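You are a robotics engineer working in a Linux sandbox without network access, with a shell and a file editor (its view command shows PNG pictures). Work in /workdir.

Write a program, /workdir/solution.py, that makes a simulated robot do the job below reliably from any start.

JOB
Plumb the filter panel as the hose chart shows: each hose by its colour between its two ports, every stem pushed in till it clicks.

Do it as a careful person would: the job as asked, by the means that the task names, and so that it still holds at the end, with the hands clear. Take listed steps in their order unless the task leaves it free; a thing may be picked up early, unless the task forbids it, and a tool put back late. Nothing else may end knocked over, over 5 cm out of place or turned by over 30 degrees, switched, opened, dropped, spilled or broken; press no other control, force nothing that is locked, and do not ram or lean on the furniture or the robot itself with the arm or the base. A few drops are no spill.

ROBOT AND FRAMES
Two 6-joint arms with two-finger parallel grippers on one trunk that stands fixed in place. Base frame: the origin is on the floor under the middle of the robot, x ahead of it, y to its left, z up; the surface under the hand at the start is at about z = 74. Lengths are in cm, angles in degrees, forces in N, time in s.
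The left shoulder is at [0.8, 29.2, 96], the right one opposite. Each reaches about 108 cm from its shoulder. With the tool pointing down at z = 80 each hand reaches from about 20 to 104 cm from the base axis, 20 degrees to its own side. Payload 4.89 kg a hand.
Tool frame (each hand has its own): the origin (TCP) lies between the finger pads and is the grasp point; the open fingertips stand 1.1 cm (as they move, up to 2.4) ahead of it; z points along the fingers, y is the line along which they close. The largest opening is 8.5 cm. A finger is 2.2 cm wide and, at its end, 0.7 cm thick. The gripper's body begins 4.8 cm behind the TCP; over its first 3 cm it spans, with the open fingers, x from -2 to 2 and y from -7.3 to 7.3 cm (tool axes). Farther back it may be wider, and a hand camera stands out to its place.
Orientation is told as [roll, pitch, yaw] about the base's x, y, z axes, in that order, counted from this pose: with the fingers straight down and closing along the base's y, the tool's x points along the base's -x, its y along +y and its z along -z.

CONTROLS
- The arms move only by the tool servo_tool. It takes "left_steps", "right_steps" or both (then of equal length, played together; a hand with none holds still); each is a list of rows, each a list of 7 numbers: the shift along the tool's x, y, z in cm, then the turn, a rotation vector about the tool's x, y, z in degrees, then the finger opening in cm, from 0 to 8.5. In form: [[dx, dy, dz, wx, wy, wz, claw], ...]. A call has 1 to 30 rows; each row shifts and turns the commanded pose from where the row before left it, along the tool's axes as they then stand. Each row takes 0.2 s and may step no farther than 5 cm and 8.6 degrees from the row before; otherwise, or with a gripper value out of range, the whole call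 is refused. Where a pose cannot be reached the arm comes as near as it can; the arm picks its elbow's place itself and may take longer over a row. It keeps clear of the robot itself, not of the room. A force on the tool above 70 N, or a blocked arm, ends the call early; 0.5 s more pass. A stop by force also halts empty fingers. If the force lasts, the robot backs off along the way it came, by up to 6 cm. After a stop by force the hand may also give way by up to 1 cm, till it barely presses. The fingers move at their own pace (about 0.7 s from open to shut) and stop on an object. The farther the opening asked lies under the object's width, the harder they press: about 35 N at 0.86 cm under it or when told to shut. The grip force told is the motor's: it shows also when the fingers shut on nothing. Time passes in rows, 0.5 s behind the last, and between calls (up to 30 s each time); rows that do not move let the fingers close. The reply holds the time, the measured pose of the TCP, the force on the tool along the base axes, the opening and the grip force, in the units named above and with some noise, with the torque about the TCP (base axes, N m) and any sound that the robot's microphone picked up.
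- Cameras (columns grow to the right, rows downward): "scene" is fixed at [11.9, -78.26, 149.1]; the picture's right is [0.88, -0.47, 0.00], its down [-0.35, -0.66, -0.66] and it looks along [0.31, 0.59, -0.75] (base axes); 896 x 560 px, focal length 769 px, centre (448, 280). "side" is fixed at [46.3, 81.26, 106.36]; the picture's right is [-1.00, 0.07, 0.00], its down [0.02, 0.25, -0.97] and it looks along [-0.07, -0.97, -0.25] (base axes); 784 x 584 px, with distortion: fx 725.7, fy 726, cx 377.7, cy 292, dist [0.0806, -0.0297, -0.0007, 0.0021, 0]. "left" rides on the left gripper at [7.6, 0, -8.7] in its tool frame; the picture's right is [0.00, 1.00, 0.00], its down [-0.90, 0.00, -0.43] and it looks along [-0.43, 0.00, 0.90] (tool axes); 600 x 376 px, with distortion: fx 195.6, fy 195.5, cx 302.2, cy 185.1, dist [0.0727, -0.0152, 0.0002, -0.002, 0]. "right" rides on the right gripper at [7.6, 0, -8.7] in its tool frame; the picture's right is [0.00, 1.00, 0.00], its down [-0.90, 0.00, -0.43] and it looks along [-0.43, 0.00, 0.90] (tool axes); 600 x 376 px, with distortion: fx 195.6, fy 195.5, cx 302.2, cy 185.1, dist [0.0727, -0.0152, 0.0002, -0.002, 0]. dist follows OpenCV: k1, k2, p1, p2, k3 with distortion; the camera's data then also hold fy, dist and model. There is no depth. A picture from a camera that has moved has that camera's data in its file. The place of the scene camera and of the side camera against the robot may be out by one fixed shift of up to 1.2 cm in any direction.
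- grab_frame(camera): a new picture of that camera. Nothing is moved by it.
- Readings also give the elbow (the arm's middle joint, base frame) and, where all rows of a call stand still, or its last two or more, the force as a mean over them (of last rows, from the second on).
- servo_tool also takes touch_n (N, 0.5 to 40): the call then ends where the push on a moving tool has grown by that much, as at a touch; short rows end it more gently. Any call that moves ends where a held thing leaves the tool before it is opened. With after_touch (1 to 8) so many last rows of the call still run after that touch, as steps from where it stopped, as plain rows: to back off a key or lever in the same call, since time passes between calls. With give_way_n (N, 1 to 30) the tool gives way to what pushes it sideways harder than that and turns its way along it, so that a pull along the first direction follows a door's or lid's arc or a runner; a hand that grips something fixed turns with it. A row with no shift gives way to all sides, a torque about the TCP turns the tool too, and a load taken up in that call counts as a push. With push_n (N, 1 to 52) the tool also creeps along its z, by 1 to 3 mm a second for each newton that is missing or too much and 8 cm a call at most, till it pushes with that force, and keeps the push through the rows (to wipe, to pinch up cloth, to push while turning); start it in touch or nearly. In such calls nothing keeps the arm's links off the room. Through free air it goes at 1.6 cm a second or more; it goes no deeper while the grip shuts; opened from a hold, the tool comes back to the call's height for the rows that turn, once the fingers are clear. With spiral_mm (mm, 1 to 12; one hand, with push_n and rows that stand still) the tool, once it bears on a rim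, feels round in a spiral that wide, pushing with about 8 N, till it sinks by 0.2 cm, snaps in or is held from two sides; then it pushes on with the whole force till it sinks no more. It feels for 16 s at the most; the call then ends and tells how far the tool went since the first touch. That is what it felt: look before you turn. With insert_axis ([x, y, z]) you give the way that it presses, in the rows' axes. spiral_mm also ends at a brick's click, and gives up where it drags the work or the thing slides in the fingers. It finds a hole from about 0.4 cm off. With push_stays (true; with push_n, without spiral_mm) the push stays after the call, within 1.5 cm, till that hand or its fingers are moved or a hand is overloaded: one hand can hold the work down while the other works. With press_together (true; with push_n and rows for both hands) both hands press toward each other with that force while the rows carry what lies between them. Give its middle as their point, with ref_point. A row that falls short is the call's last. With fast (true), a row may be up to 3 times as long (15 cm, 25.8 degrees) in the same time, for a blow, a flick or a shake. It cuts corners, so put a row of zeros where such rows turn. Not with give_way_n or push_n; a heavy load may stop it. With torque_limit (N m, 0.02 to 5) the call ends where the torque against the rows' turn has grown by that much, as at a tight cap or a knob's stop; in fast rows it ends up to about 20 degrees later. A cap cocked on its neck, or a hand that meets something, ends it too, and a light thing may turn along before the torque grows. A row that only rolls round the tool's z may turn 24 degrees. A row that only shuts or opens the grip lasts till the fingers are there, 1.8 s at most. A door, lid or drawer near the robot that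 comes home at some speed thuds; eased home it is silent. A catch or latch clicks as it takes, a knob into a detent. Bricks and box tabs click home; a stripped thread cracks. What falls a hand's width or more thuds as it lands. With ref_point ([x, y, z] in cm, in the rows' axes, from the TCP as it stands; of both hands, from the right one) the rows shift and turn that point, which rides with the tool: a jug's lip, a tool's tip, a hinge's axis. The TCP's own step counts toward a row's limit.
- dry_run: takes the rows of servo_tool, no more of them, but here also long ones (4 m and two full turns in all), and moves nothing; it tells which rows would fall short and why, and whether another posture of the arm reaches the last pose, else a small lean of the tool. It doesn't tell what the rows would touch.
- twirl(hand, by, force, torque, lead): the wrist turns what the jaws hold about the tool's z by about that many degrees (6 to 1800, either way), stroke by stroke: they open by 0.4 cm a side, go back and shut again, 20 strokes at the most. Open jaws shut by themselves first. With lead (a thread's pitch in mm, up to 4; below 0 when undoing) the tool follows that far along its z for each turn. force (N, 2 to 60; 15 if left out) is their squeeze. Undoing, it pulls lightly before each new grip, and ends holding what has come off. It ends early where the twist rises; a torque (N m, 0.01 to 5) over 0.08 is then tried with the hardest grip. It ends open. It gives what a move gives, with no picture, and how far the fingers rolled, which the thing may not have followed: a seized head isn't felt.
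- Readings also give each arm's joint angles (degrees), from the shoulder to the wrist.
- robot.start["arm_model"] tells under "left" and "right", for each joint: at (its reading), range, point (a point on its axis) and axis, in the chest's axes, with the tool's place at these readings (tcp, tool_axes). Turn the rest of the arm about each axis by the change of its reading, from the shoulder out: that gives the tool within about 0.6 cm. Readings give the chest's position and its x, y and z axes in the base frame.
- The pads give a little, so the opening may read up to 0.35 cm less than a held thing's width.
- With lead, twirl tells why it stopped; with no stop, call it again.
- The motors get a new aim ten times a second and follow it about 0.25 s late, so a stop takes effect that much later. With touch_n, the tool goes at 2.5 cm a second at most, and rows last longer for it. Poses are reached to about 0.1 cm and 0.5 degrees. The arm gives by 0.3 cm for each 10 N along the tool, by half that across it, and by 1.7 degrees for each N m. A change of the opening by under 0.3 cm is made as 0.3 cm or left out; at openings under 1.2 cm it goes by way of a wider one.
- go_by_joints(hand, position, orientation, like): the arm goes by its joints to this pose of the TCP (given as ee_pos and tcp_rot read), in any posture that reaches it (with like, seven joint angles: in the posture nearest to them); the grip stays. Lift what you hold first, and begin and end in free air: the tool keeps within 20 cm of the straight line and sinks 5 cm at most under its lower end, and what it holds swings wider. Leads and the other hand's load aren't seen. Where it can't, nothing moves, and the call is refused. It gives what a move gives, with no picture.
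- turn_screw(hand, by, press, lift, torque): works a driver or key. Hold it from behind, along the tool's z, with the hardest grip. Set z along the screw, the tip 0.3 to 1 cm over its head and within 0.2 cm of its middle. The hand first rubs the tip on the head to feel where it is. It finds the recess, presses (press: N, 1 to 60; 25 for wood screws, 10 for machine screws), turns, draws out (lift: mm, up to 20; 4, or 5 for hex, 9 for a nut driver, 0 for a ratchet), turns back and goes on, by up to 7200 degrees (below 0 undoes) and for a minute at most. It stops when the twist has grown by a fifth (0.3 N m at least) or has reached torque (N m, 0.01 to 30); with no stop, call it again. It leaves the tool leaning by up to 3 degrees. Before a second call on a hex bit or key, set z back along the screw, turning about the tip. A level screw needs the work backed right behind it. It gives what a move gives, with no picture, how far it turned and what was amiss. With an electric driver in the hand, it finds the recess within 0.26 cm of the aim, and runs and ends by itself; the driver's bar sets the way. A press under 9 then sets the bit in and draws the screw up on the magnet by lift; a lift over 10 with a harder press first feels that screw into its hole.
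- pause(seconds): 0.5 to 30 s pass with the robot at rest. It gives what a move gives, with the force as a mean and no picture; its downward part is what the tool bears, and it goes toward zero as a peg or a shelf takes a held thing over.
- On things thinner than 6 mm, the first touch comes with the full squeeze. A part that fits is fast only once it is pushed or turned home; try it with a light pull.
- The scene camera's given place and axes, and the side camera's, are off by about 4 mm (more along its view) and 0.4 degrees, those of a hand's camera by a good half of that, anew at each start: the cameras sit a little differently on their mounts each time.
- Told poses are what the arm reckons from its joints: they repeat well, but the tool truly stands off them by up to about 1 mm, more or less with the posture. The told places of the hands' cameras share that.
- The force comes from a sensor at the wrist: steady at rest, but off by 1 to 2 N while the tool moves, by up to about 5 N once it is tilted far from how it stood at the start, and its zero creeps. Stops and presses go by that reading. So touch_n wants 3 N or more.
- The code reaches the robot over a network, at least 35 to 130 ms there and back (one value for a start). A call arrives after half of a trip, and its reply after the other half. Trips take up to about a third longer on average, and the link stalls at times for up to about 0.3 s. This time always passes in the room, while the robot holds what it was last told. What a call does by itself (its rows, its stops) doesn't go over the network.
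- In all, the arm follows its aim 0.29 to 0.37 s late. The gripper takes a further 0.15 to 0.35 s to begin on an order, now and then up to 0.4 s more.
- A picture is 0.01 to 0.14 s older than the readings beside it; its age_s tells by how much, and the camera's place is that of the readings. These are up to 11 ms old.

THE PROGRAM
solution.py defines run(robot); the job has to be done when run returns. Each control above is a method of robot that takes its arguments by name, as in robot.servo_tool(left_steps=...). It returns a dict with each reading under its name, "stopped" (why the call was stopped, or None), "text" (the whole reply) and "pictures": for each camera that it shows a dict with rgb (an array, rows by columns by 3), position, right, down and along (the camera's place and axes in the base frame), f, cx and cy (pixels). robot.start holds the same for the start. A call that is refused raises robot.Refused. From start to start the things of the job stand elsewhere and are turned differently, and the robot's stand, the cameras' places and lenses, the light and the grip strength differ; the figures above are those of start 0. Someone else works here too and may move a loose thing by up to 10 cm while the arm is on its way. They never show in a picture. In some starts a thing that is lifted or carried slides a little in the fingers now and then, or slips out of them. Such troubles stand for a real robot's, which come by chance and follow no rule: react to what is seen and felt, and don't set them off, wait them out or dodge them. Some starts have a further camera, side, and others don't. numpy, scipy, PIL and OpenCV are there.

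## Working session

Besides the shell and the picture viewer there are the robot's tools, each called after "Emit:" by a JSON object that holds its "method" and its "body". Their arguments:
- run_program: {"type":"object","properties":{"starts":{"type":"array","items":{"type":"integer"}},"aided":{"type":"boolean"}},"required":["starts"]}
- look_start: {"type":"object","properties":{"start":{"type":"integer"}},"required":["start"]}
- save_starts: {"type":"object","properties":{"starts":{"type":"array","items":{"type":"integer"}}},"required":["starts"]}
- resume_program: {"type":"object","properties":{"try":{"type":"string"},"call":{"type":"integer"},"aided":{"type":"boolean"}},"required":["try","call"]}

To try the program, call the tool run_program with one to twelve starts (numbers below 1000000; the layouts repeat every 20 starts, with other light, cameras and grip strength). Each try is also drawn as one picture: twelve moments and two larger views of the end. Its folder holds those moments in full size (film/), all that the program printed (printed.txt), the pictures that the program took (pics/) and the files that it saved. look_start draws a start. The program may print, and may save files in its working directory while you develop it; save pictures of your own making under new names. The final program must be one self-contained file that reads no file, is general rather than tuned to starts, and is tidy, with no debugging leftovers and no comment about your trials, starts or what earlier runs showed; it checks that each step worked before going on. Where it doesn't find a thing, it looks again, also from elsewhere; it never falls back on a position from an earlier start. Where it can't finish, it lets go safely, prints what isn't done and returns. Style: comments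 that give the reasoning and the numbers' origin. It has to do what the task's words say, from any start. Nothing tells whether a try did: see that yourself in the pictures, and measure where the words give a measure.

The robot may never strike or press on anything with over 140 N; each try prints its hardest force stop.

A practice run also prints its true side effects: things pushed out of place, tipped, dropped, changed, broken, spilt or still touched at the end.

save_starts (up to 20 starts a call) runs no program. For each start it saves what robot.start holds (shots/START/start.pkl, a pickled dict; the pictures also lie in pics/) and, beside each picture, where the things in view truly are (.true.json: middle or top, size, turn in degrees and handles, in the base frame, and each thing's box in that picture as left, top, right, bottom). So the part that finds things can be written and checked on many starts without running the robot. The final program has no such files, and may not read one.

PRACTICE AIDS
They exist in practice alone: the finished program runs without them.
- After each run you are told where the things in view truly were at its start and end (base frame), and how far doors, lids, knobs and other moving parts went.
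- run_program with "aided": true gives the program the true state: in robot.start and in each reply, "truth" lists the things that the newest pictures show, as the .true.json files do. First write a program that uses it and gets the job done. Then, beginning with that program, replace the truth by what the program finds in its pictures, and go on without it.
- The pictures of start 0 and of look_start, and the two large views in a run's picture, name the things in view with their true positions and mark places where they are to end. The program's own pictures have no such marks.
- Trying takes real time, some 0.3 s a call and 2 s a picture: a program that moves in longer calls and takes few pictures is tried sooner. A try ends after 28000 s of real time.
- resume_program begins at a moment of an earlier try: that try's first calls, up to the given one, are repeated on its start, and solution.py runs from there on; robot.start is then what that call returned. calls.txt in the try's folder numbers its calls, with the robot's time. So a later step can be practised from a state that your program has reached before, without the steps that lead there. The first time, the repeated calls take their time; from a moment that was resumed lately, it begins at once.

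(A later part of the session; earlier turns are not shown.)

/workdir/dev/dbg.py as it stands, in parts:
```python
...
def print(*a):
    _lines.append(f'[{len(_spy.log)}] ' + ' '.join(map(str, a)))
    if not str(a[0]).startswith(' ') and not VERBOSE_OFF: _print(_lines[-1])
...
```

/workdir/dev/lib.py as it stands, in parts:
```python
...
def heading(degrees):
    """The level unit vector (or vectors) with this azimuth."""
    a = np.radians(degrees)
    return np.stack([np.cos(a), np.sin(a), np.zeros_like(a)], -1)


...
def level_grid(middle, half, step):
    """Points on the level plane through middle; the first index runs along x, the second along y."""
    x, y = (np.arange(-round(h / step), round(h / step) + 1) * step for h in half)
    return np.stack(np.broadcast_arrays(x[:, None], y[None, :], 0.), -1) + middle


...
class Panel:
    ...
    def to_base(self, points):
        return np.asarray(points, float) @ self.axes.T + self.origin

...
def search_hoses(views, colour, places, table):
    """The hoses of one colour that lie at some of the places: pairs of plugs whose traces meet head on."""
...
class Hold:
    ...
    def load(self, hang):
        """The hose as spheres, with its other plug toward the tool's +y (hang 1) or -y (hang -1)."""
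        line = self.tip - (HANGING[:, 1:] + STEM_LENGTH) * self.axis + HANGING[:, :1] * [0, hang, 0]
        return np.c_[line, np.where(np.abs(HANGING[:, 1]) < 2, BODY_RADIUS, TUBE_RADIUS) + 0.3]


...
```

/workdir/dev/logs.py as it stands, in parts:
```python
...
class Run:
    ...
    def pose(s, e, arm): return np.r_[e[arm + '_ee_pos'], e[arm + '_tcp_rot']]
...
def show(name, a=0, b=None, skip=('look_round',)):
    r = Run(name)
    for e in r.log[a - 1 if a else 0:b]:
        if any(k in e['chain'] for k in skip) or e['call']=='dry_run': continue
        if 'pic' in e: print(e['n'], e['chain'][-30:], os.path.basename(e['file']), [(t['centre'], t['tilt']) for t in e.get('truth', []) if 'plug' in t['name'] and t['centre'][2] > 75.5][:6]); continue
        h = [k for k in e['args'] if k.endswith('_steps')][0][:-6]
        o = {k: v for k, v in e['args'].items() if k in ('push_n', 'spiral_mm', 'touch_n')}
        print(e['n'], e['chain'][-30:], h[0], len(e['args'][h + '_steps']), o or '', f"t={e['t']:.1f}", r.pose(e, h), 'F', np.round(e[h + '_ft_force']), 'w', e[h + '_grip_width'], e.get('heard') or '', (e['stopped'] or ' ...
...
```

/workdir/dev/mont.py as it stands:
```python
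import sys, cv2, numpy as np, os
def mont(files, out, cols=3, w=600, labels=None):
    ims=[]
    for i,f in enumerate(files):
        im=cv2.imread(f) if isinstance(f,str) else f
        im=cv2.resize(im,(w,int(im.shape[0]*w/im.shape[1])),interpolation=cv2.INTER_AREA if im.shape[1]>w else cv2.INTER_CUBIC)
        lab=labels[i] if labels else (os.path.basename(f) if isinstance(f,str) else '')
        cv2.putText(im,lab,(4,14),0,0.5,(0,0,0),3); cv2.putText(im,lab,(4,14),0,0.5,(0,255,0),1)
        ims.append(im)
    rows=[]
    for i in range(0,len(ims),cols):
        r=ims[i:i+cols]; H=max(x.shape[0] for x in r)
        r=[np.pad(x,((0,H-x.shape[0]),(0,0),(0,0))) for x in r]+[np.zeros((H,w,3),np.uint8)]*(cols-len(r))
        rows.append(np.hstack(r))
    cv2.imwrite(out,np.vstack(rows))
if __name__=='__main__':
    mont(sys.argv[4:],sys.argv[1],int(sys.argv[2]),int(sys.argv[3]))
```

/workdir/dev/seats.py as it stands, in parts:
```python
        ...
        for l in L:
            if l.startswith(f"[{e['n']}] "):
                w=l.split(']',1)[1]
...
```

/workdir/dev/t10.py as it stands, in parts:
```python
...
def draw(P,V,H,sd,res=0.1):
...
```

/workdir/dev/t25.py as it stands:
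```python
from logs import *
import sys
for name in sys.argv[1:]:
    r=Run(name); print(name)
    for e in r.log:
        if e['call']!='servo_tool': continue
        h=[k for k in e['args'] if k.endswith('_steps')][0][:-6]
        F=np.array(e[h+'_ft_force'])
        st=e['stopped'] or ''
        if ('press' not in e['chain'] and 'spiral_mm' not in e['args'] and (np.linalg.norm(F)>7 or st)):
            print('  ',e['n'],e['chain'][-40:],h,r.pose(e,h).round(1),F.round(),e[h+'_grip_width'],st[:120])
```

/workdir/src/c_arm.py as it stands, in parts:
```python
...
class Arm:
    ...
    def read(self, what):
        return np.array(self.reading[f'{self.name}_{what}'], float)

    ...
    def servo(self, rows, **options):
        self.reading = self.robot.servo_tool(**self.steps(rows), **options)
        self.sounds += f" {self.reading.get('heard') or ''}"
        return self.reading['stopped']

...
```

View /workdir/runs/032_start0/film.png

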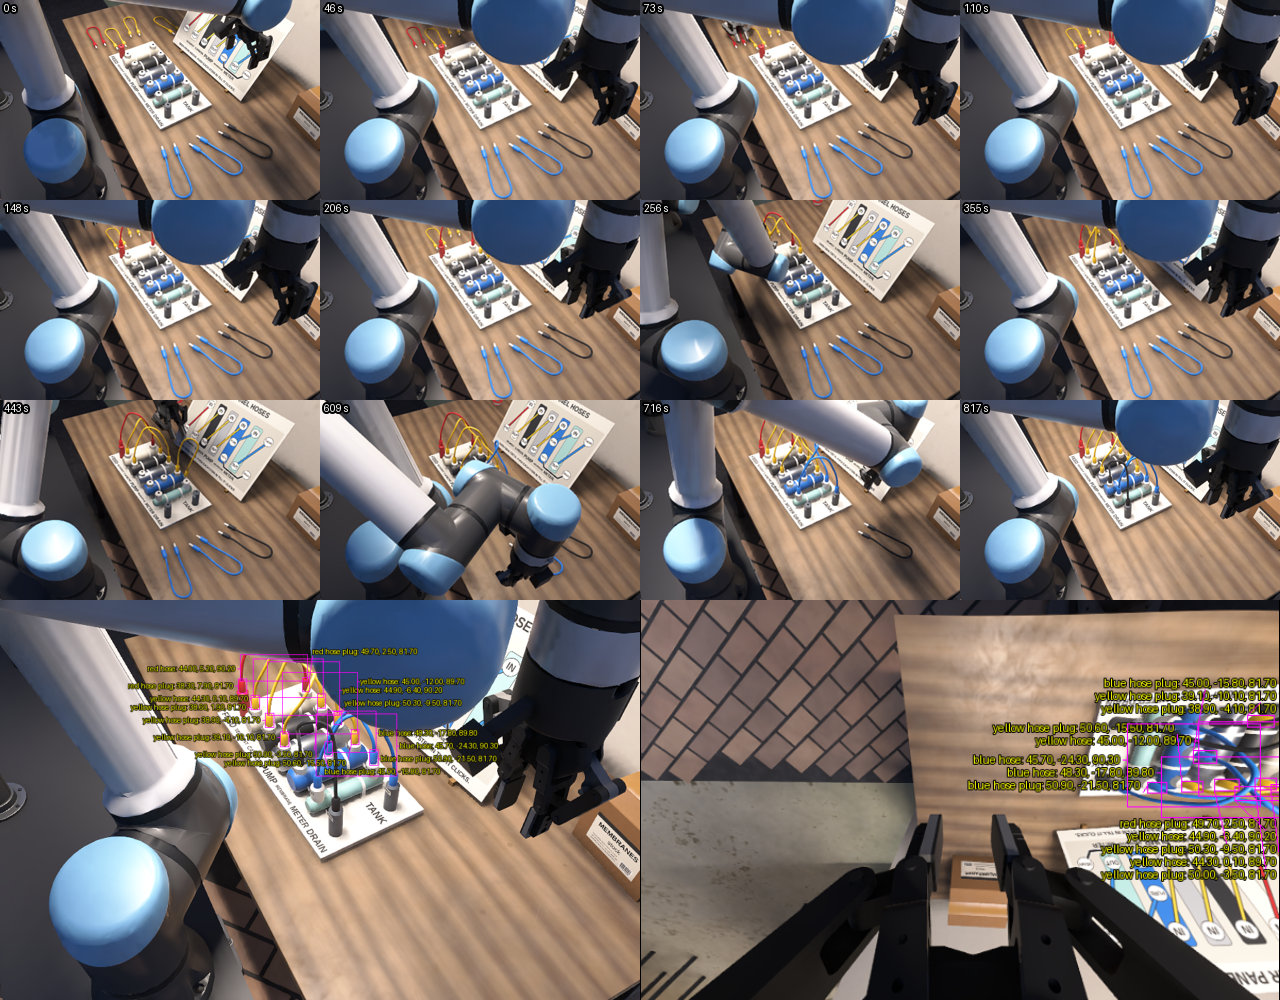

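```bash
cd /workdir
cd dev; python3 logs.py 032_start9 48 60 | cut -c1-200; sed -n 1,8p ../runs/032_start9/lines.txt; echo; grep -v lean ../runs/032_start5/lines.txt | sed -n 1,60p | cut -c1-200
```

```text
49 first_end/pick/go l 11  t=67.1 [ 46.54  40.08  81.82  -0.9   56.3  104.1 ] F [-1.  3.  0.] w 3.0  
50 first_end/pick/look 059_left.png []
51 first_end/pick/reach_for_plug l 12 {'touch_n': 6} t=70.8 [ 46.28  40.41  76.33   0.9   68.   107.9 ] F [-2.  2.  3.] w 3.0  ): the force on the tool changed by as much as was asked; the commanded p
52 t_end/pick/reach_for_plug/grip l 1  t=72.4 [ 46.29  40.41  76.34   0.9   67.9  107.9 ] F [-2.  3.  2.] w 1.44  
53 reach_for_plug/check_hold/look 063_left.png []
54 first_end l 4  t=74.1 [ 46.29  40.43  85.33   1.4   68.2  108.  ] F [-2.  3.  0.] w 1.44  
55 first_end/check_hold/look 065_left.png [([47.0, 37.8, 83.7], 90)]
57 first_end/go l 22  t=79.5 [ 59.1   23.58  91.9    0.2  -33.3   -7.5 ] F [ 1. -1.  1.] w 1.44  
58 first_end/seat/look 069_left.png [([60.5, 27.0, 87.2], 12), ([61.2, 23.3, 89.6], 11)]
59 first_end/seat l 4  t=81.4 [ 59.03  24.12  86.71  -0.3  -32.7   -7.5 ] F [ 0. -1.  2.] w 1.44  
60 first_end/seat l 16 {'touch_n': 5} t=84.8 [ 59.02  24.07  85.59   0.3  -33.3   -7.8 ] F [ 1. -2.  2.] w 1.44  ): the force on the tool changed by as much as was asked; the commanded pose now l
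[28]  ## red hose FEED - SEDIMENT IN 40
[46]  first 4 21 left [47.2 37.7 75.2] 3.0 FEED -8 1.0 33.0
[50]    pick [47.13 37.72 74.93] [ 0.29 -0.94  0.2 ]
[58]    panel 3 0.03 [-0.07  0.03  0.    0.07]
[60]    rim [-0.22 33.  ] [ 1. -2.  2.]
[62]    feel [ 0.62  0.33 -1.46] : it sank and bears again, or is
[63]     lean [ 0.06 -0.01 -1.49] [-3.  1. 12.] 1.44
[64]     lean [ 0.2  -0.04 -1.51] [-1.  1. 18.] 1.44

[28]  ## red hose FEED - SEDIMENT IN 39
[46] red hose FEED - SEDIMENT IN: no hose to take
[48]  ## red hose FEED - SEDIMENT IN 67
[66] red hose FEED - SEDIMENT IN: no hose to take
[68]  ## red hose FEED - SEDIMENT IN 92
[86] red hose FEED - SEDIMENT IN: no hose to take
[88]  ## yellow hose SEDIMENT OUT - CARBON IN 118
[106]  first 3 33 left [46.1 20.6 74.8] 3.0 SEDIMENT OUT -40 -1.0 33.0
[110]    pick [46.09 20.6  74.76] [-0.13 -0.99  0.  ]
[118]    panel 2 0.18 [-0.02  0.03  0.   -0.02]
[120]    rim [-0.18 33.  ] [-1. -1.  1.]
[122]    feel [ 0.22 -0.04 -1.1 ] : it sank and bears again, or is
[126]    push [ 0.02 -0.04 -1.63] snap
[128]  ## yellow hose SEDIMENT OUT - CARBON IN 171
[135]    cands [(0.44, 0.54, [0.7, -0.6, -0.2]), (0.37, 0.67, [1.9, 2.1, 1.8]), (0.44, 0.54, [0.7, -0.6, -0.2]), (0.3, 0.5, [0.9, 2.3, 2.6])]
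[135]  hanging left 2 0.44 [44.45 -1.53 79.75]
[139]    cands [(0.46, 0.52, [0.7, -0.6, -0.1]), (0.47, 0.53, [0.7, -0.6, -0.1]), (0.16, 0.45, [1.1, 2.0, 2.5]), (0.13, 0.43, [6.7, 0.6, -2.7])]
[139]  hanging left 3 0.47 [44.45 -1.55 79.8 ]
[142]    cands [(0.49, 0.56, [0.7, -0.6, -0.1]), (0.5, 0.56, [0.7, -0.6, -0.1]), (0.18, 0.44, [0.9, 2.3, 2.6])]
[142]  hanging left 4 0.5 [44.5  -1.56 79.8 ]
[146]    cands [(0.46, 0.56, [0.7, -0.6, -0.1]), (0.46, 0.56, [0.7, -0.6, -0.1])]
[146]  hanging left 5 0.46 [44.49 -1.53 79.81]
[146]    panel 3 0.28 [-0.03  0.02  0.   -0.05]
[146]  second 15 [ -6. -41.  88.] 119.99999999999999
[149]    cands [(0.43, 0.52, [0.7, -0.6, -0.1]), (0.43, 0.53, [0.7, -0.6, -0.1])]
[149]  final [44.5  -1.53 79.77] [ 0.07  0.15 -0.99]
[154]    panel 2 0.31 [ 0.07  0.07 -0.    0.05]
[156]    rim [-0.11 33.  ] [-2. -1.  2.]
[158]    feel [ 0.05 -0.07 -1.06] : it sank and bears again, or is
[162]    push [ 0.02  0.01 -1.6 ] snap
[164]  ## yellow hose CARBON OUT - PUMP IN 240
[182]  first 2 37 left [72.8 18.9 74.8] 3.0 CARBON OUT 50 1.0 33.0
[186]    pick [72.85 18.86 74.76] [ 0.11 -0.99  0.  ]
[194]    panel 2 0.4 [-0.06  0.03 -0.    0.25]
[196]    rim [-0.16 33.  ] [-2.  0.  0.]
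[198]    feel [ 0.18  0.07 -1.11] : it sank and bears again, or is
[202]    push [ 0.01 -0.   -1.64] snap
[204]  ## yellow hose CARBON OUT - PUMP IN 293
[211]    cands [(0.44, 0.5, [0.7, 0.7, -0.2]), (0.53, 0.78, [1.7, 4.1, 1.9]), (0.26, 0.51, [-2.8, 0.6, -0.9]), (0.46, 0.5, [0.7, 0.7, -0.2])]
[211]  hanging left 2 0.53 [45.62  1.33 81.77]
[211]    panel 1 0.0 [ 0.11 -0.15  0.   -0.01]
[211]  second 16 [  1. -34. -85.] -164.99999999999997
[214]    cands [(0.4, 0.53, [0.8, 0.5, -0.2]), (0.45, 0.72, [1.8, 4.1, 1.8]), (0.4, 0.54, [0.8, 0.5, -0.2]), (0.13, 0.45, [0.3, 3.2, 2.4])]
[214]  final [45.66  1.31 81.75] [ 0.03 -0.02 -1.  ]
[219]    panel 3 0.3 [-0.07  0.05 -0.   -0.41]
[221]    rim [ 0.12 33.  ] [ 1. -0.  1.]
[223]    feel [ 0.22 -0.36 -0.33] 
[226]    rim [-0.45 26.  ] [ 1. -0.  1.]
[228]    feel [-0.77 -0.25 -0.42] : it sank and bears again, or is
[231]    rim [-1.03 47.  ] [ 2. -0.  1.]
[233]    feel [-0.45 -0.58 -0.82] : it sank and bears again, or is
[236]    rim [-0.79 40.  ] [ 1. -1.  1.]
[238]    feel [-0.49 -0.77 -0.27] : it sank and bears again, or is
[241]    rim [ 0.37 19.  ] [ 2. -1.  1.]
[243]    feel [-0.72 -1.2  -1.45] : it sank and bears again, or is
[244] yellow hose CARBON OUT - PUMP IN: the plug does not click into PUMP IN
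[251]  ## yellow hose CARBON OUT - PUMP IN 435
[259]    cands [(0.48, 0.51, [0.5, 0.7, -0.2]), (0.29, 0.56, [1.5, 2.2, 4.2]), (0.3, 0.55, [-1.6, -0.3, 0.7]), (0.48, 0.52, [0.5, 0.7, -0.2])]
[259]  hanging left 2 0.48 [44.5  -2.05 79.7 ]
[263]    cands [(0.36, 0.41, [0.5, 0.7, -0.2]), (0.29, 0.53, [0.9, -2.0, 2.4]), (0.27, 0.47, [-0.1, 0.4, 0.0]), (0.22, 0.42, [5.3, -0.9, 4.3])]
```

View /workdir/runs/032_start5/film.png

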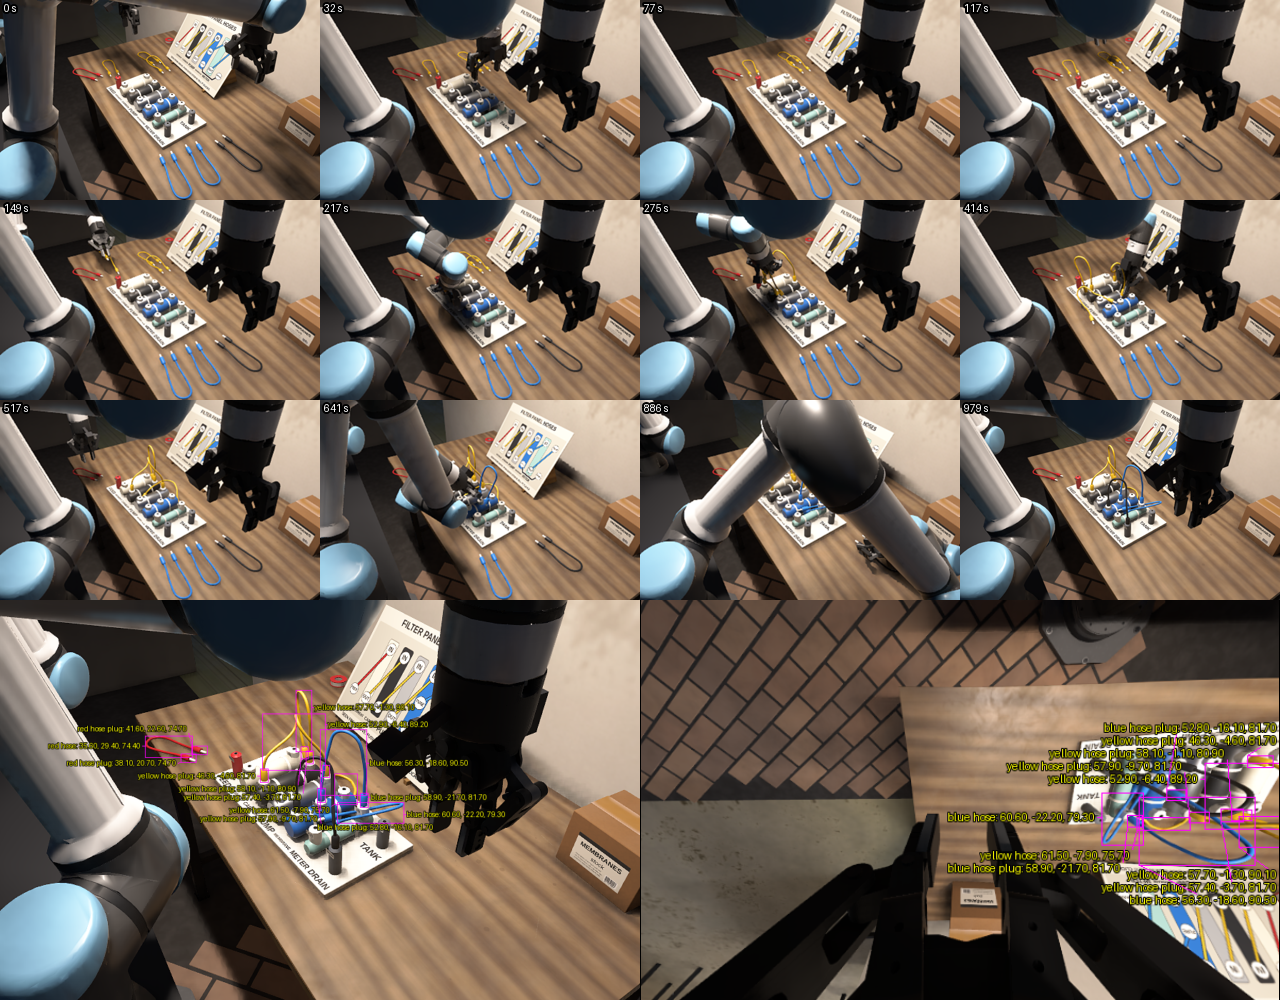

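```bash
cd /workdir/dev; cat > t30.py <<'E'
from logs import *
import sys
for name in sys.argv[1:]:
    r=Run(name); L=open(r.dir+'/lines.txt').read().split('\n'); prev=None; out=[]
    for e in r.log:
        if e['call']!='servo_tool': continue
        if 'spiral_mm' in e['args']:
            h=[k for k in e['args'] if k.endswith('_steps')][0][:-6]
            l=[l for l in L if l.startswith(f"[{e['n']}] ") and 'feel' in l][0]
            o=np.array(l[l.index('[',3)+1:l.index(']',8)].split(),float); y=r.pose(e,h)[5]
            w=e.get(f'the {h} tool went since the first touch',[0,0,0])
            out.append(f"{'B' if 'second' in e['chain'] else 'A'}({o@heading(y):+.2f} {o@heading(y+90):+.2f} {o[2]:.2f} t0 {o[2]-w[2]:.2f} {e['t']-prev['t']:.0f}s)")
        prev=e
    print(name,' '.join(out))
E
python3 t30.py 032_start{0,2,6,9,3,5}
```

```text
032_start0 A(-0.01 +0.01 -1.11 t0 -0.51 5s) B(+0.02 +0.08 -1.12 t0 -0.40 5s) A(+0.01 -0.04 -1.06 t0 -0.43 5s) B(+0.11 +0.01 -1.11 t0 -0.51 6s) A(+0.04 +0.01 -1.12 t0 -0.52 5s) B(-0.11 -0.13 -1.12 t0 -0.47 5s) A(+0.05 -0.09 -1.10 t0 -0.43 5s) B(+0.32 -0.04 -0.97 t0 -0.03 7s) A(-0.01 -0.05 -1.09 t0 -0.51 4s) B(+0.37 +0.11 -0.98 t0 0.05 8s) A(+0.07 -0.03 -1.10 t0 -0.49 6s) B(+0.08 +0.08 -1.11 t0 -0.49 5s) A(+0.02 +0.00 -1.12 t0 -0.48 5s) B(+0.09 -0.02 -1.09 t0 -0.48 5s)
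032_start2 A(-0.10 -0.02 -1.09 t0 -0.49 6s) B(+0.24 -0.08 -0.94 t0 -0.01 6s) A(+0.09 +0.01 -1.11 t0 -0.45 4s) B(+0.02 +0.06 -1.07 t0 -0.52 4s) A(+0.00 +0.03 -1.09 t0 -0.51 4s) B(+0.12 +0.03 -1.10 t0 -0.46 5s) A(+0.09 +0.00 -1.10 t0 -0.51 4s) B(+0.04 +0.07 -1.07 t0 -0.45 5s) A(-0.05 +0.01 -1.13 t0 -0.49 5s) B(-0.02 +0.08 -1.09 t0 -0.49 4s) A(+0.02 -0.01 -1.11 t0 -0.49 5s) B(+0.03 +0.08 -1.11 t0 -0.50 5s) A(-0.01 -0.04 -1.03 t0 -0.44 4s) B(+0.01 +0.05 -1.04 t0 -0.50 5s)
032_start6 A(+0.03 +0.02 -1.01 t0 -0.48 5s) B(+0.22 -0.11 -1.09 t0 0.03 6s) A(-0.04 +0.09 -1.11 t0 -0.06 4s) B(+0.04 +0.13 -1.08 t0 -0.40 5s) A(-0.08 +0.13 -1.09 t0 -0.05 5s) B(-0.01 +0.09 -1.11 t0 -0.45 5s) A(+0.10 +0.08 -1.03 t0 -0.10 3s) B(-0.26 +0.09 -1.06 t0 -0.46 10s) A(+0.01 +0.03 -1.13 t0 -0.42 5s) B(-0.27 +0.06 -1.00 t0 -0.47 8s) A(+0.01 -0.02 -1.05 t0 -0.47 5s) B(+0.04 +0.07 -1.03 t0 -0.41 5s) A(-0.01 +0.14 -1.12 t0 -0.47 12s) B(+0.45 +0.07 -0.55 t0 0.01 6s) B(+0.02 +0.02 -1.12 t0 -0.41 5s)
032_start9 A(+0.57 +0.41 -1.46 t0 0.07 7s) A(-0.03 -0.02 -0.99 t0 -0.44 9s) B(-0.40 +0.01 -1.21 t0 -0.02 12s) A(+0.04 +0.06 -1.05 t0 -0.46 4s) B(+0.05 +0.04 -1.10 t0 -0.46 5s) A(+0.02 +0.04 -1.10 t0 -0.51 4s) B(+0.56 -0.00 -0.64 t0 0.01 9s) B(+0.51 -0.00 -1.02 t0 -0.43 12s) A(+0.06 +0.08 -1.13 t0 -0.56 5s) B(-0.17 +0.05 -1.14 t0 0.00 6s) A(+0.03 -0.02 -1.08 t0 -0.52 4s) B(-0.32 +0.00 -1.11 t0 -0.01 6s) A(-0.01 +0.02 -1.12 t0 -0.52 4s) B(+0.01 +0.01 -1.06 t0 -0.49 4s) A(-0.01 +0.04 -1.05 t0 -0.48 5s) B(-0.10 +0.00 -1.06 t0 -0.11 4s)
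032_start3 A(-0.04 +0.04 -1.03 t0 -0.44 5s) B(-0.14 -0.16 -0.93 t0 0.02 6s) A(+0.00 -0.05 -1.12 t0 -0.46 5s) B(-0.32 +0.05 -1.12 t0 -0.01 6s) A(+0.02 +0.01 -1.10 t0 -0.50 5s) B(+0.04 -0.11 -1.08 t0 -0.42 5s) A(+0.06 -0.02 -1.12 t0 -0.49 5s) B(+0.04 +0.06 -1.10 t0 -0.45 5s) A(+0.02 +0.01 -1.08 t0 -0.51 4s) B(-0.05 +0.02 -0.96 t0 -0.07 4s) A(+0.11 -0.00 -1.03 t0 -0.44 5s) B(+0.08 +0.02 -1.11 t0 -0.49 4s) A(+0.05 -0.01 -1.12 t0 -0.53 5s) B(+0.04 +0.00 -1.05 t0 -0.50 4s)
032_start5 A(+0.19 +0.11 -1.10 t0 -0.22 4s) B(-0.09 -0.01 -1.06 t0 -0.43 5s) A(+0.17 -0.09 -1.11 t0 -0.45 6s) B(-0.13 +0.40 -0.33 t0 -0.05 18s) B(+0.81 +0.04 -0.42 t0 0.15 8s) B(+0.60 +0.43 -0.82 t0 -0.20 10s) B(+0.72 +0.56 -0.27 t0 0.27 9s) B(+1.08 +0.89 -1.45 t0 0.53 18s) B(-0.28 +0.08 -1.07 t0 -0.03 8s) A(+0.25 -0.19 -0.39 t0 -0.01 18s) A(-0.29 -0.79 -1.62 t0 -0.01 15s) A(+0.02 +0.07 -1.11 t0 -0.46 5s) B(-0.45 -0.08 -1.21 t0 -0.02 12s) A(-0.04 -0.15 -1.13 t0 -0.40 5s) B(-0.01 +0.01 -1.10 t0 -0.45 5s)
```

```bash
cd /workdir/dev; grep -v lean ../runs/032_start5/lines.txt | awk -F'[][]' '$2>=372 && $2<=402' | cut -c1-160; python3 - <<'E'
from logs import *
r=Run('032_start5'); ims=[]
for e in r.pics:
    if 183<=e['n']<=196 or 374<=e['n']<=384:
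        ims.append(e['file']); print(e['n'],e['chain'],[(t['name'][:3],t['centre'],t['tilt']) for t in e['truth'] if 'plug' in t['name'] and t['centre'][2]>75.5 and abs(t['centre'][2]-81.7)>0.1])
mont(ims,'../v/a.png',3,520)
E
```

```text
[374]    pick [ 54.94 -37.98  74.76] [0.19 0.98 0.  ]
[382]    panel 6 0.29 [-0.   -0.13 -0.    0.03]
[384]    rim [-0.02 33.  ] [ 3. -2.  2.]
[386]    feel [ 0.26 -0.17 -0.39] 
[389]    rim [-0.38 40.  ] [ 3. -2.  2.]
[391]    feel [-0.23 -0.81 -1.62] ): it sank and bears again, or i
[397]    push [ 0.06 -0.24 -2.14] 
[401] blue hose PURE - METER IN: the fingers are 0.0 cm apart, so they hold no plug
186 first_end/pick/look []
189 first_end/pick/reach_for_plug/check_hold/look []
191 first_end/check_hold/look [('yel', [75.9, 11.5, 79.8], 55), ('yel', [72.8, 19.0, 83.7], 90)]
194 first_end/seat/look [('yel', [46.2, -9.6, 82.6], 42), ('yel', [44.8, -2.1, 87.6], 12), ('yel', [46.1, -4.7, 89.4], 3)]
374 first_end/pick/look [('yel', [58.1, -1.1, 80.9], 18), ('yel', [60.9, -18.5, 76.2], 74), ('yel', [49.9, -7.2, 77.4], 37)]
377 first_end/pick/reach_for_plug/check_hold/look [('yel', [58.1, -1.1, 80.9], 18), ('yel', [60.9, -18.5, 76.2], 74), ('yel', [49.9, -7.2, 77.4], 37)]
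379 first_end/check_hold/look [('yel', [58.1, -1.1, 80.9], 18), ('yel', [60.9, -18.5, 76.2], 74), ('yel', [49.9, -7.2, 77.4], 37)]
382 first_end/seat/look [('yel', [58.1, -1.1, 80.9], 18), ('yel', [60.9, -18.5, 76.2], 74), ('yel', [49.9, -7.2, 77.4], 37)]
```

View /workdir/v/a.png

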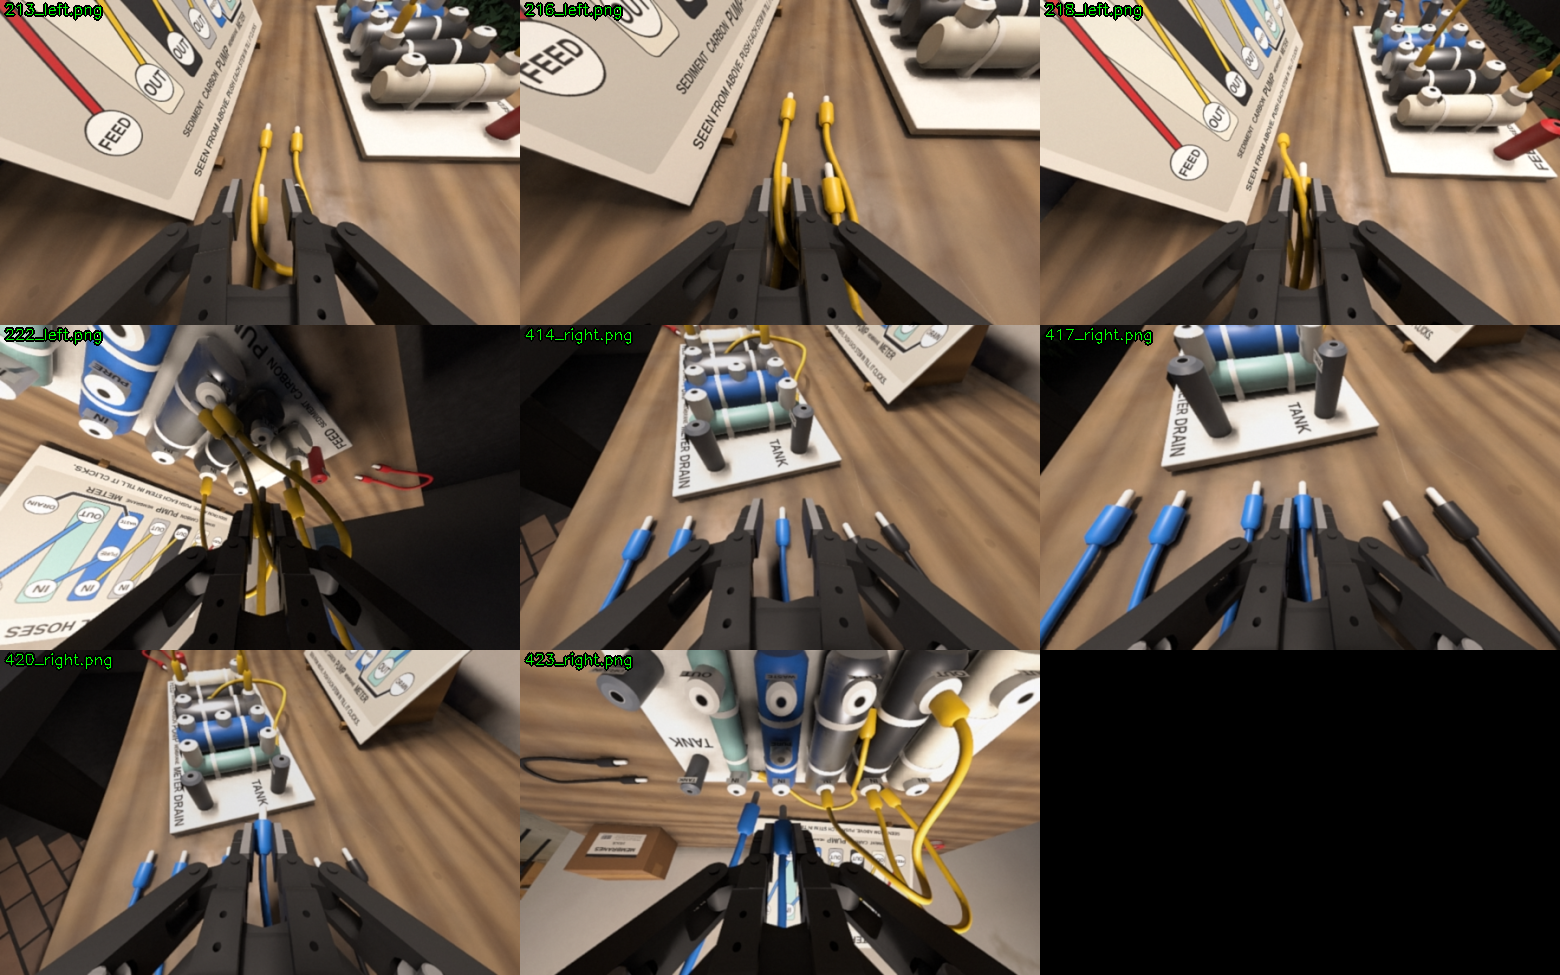

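```bash
cd /workdir/dev; cat t10.py data.py
```

```text
from data import *
import sys
np.set_printoptions(linewidth=200,suppress=True)
def draw(P,V,H,sd,res=0.1):
    g=P.to_base(level_grid([0,sd*32,0.4-7.25],(34,19),res)); im=0;n=1e-6
    for v in V:
        m=v.shows(g)[...,None]; im=im+v.sample(v.rgb,g)*m.astype(float); n=n+m
    im=top((im/n).astype(np.uint8))
    def px(q): q=P.to_panel(q); return (int((sd*32+19-q[1])/res),int((34-q[0])/res))
    for h in H:
        for q in h.line:
            z=np.clip((q[2]-P.table-0.3)/1.2,0,1); cv2.circle(im,px(q),2,(int(255*z),int(255*(1-z)),int(255*z)),-1)
    return im
if __name__=='__main__':
  ims=[];labs=[]
  for i in map(int,sys.argv[1:]):
    d=load(i); P=d['panel']
    for h,sd,cols in (('left',1,('red','yellow')),('right',-1,('blue','black'))):
        V=d[h]['views'][1:]; HH=[]
        g=P.to_base(np.concatenate([level_grid([0,sd*31,z-7.25],(36,20),0.3).reshape(-1,3) for z in (0.7,1.5)]))
        s=''
        for c in cols:
            t=time.time(); H=search_hoses(V,c,g,P.table); t=time.time()-t; HH+=H
            s+=f' | {c} {t:.1f}s '+' '.join(f'[{x.score:.2f} {min(p.score for p in x.plugs):.2f} L{(len(x.tube)-1)*.6:.1f} {x.turning:.0f}]' for x in H)
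        print(i,s); ims.append(draw(P,V,HH,sd)); labs.append(f'{i}')
  mont(ims,'../v/a.png',6,330,labs)
from lib import *
import pickle, json, glob, time
from mont import mont
def load(i, new=False):
    d = pickle.load(open(f'/workdir/runs/{"013" if new else "011" if i < 10 else "012"}_start{i}/S.pkl', 'rb'))
    d['panel'] = Panel(np.r_[d['left']['place'][:2], 81.25, d['left']['place'][3]])
    for h in ('left', 'right'):
        d[h]['views'] = [View(p, d[h]['mount']) for p in d[h]['survey']]; d[h]['cviews'] = [View(p, d[h]['mount']) for p in d[h]['cal']]
    d['view'] = View(d['first'], d['left']['mount'])
    return d
def top(im): return np.ascontiguousarray(im[::-1, ::-1, ::-1])
def fake(d):
    class Rb: start = d['start']
    return Rb
```

```bash
cd /workdir/dev; cat > t31.py <<'E'
from t10 import *
from multiprocessing import Pool
def one(a):
    i,h=a; d=load(i); P=d['panel']; sd=1 if h=='left' else -1
    V=d[h]['views'][1:]; g=P.to_base(np.concatenate([level_grid([0,sd*31,z-7.25],(36,20),0.3).reshape(-1,3) for z in (0.7,1.5)]))
    H=[x for c in (('red','yellow') if sd>0 else ('blue','black')) for x in search_hoses(V,c,g,P.table)]
    near=min([np.min(np.linalg.norm(a.line[:,None,:2]-b.line[:,:2],axis=-1)) for a,b in combinations(H,2)] or [0])
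    if near<1.6 or len(H)!=(4 if sd>0 else 3):
        pts=np.vstack([x.line for x in H]); 
        return f'{i}{h[0]} n={len(H)} {near:.1f}',draw(P,V,[],sd,0.1)
with Pool(8) as p: R=[r for r in p.map(one,[(i,h) for i in range(20) for h in ('left','right')]) if r]
print([r[0] for r in R]); mont([r[1] for r in R],'../v/a.png',7,270,[r[0] for r in R])
E
nproc; time python3 t31.py
```

```text
2
['1l n=2 0.1', '1r n=3 1.1', '3r n=3 0.4', '4l n=4 0.3', '4r n=3 0.1', '5l n=4 0.2', '6r n=3 0.4', '7l n=4 0.3', '8l n=4 0.8', '8r n=3 1.6', '10l n=4 0.1', '10r n=3 0.1', '11r n=2 2.9', '12l n=4 0.2', '13l n=4 0.4', '13r n=3 1.6', '14l n=4 0.2', '16l n=4 1.0', '16r n=3 0.2', '18l n=4 0.1', '18r n=3 0.1']
real	1m13.485s
user	2m21.428s
sys	0m3.767s
```

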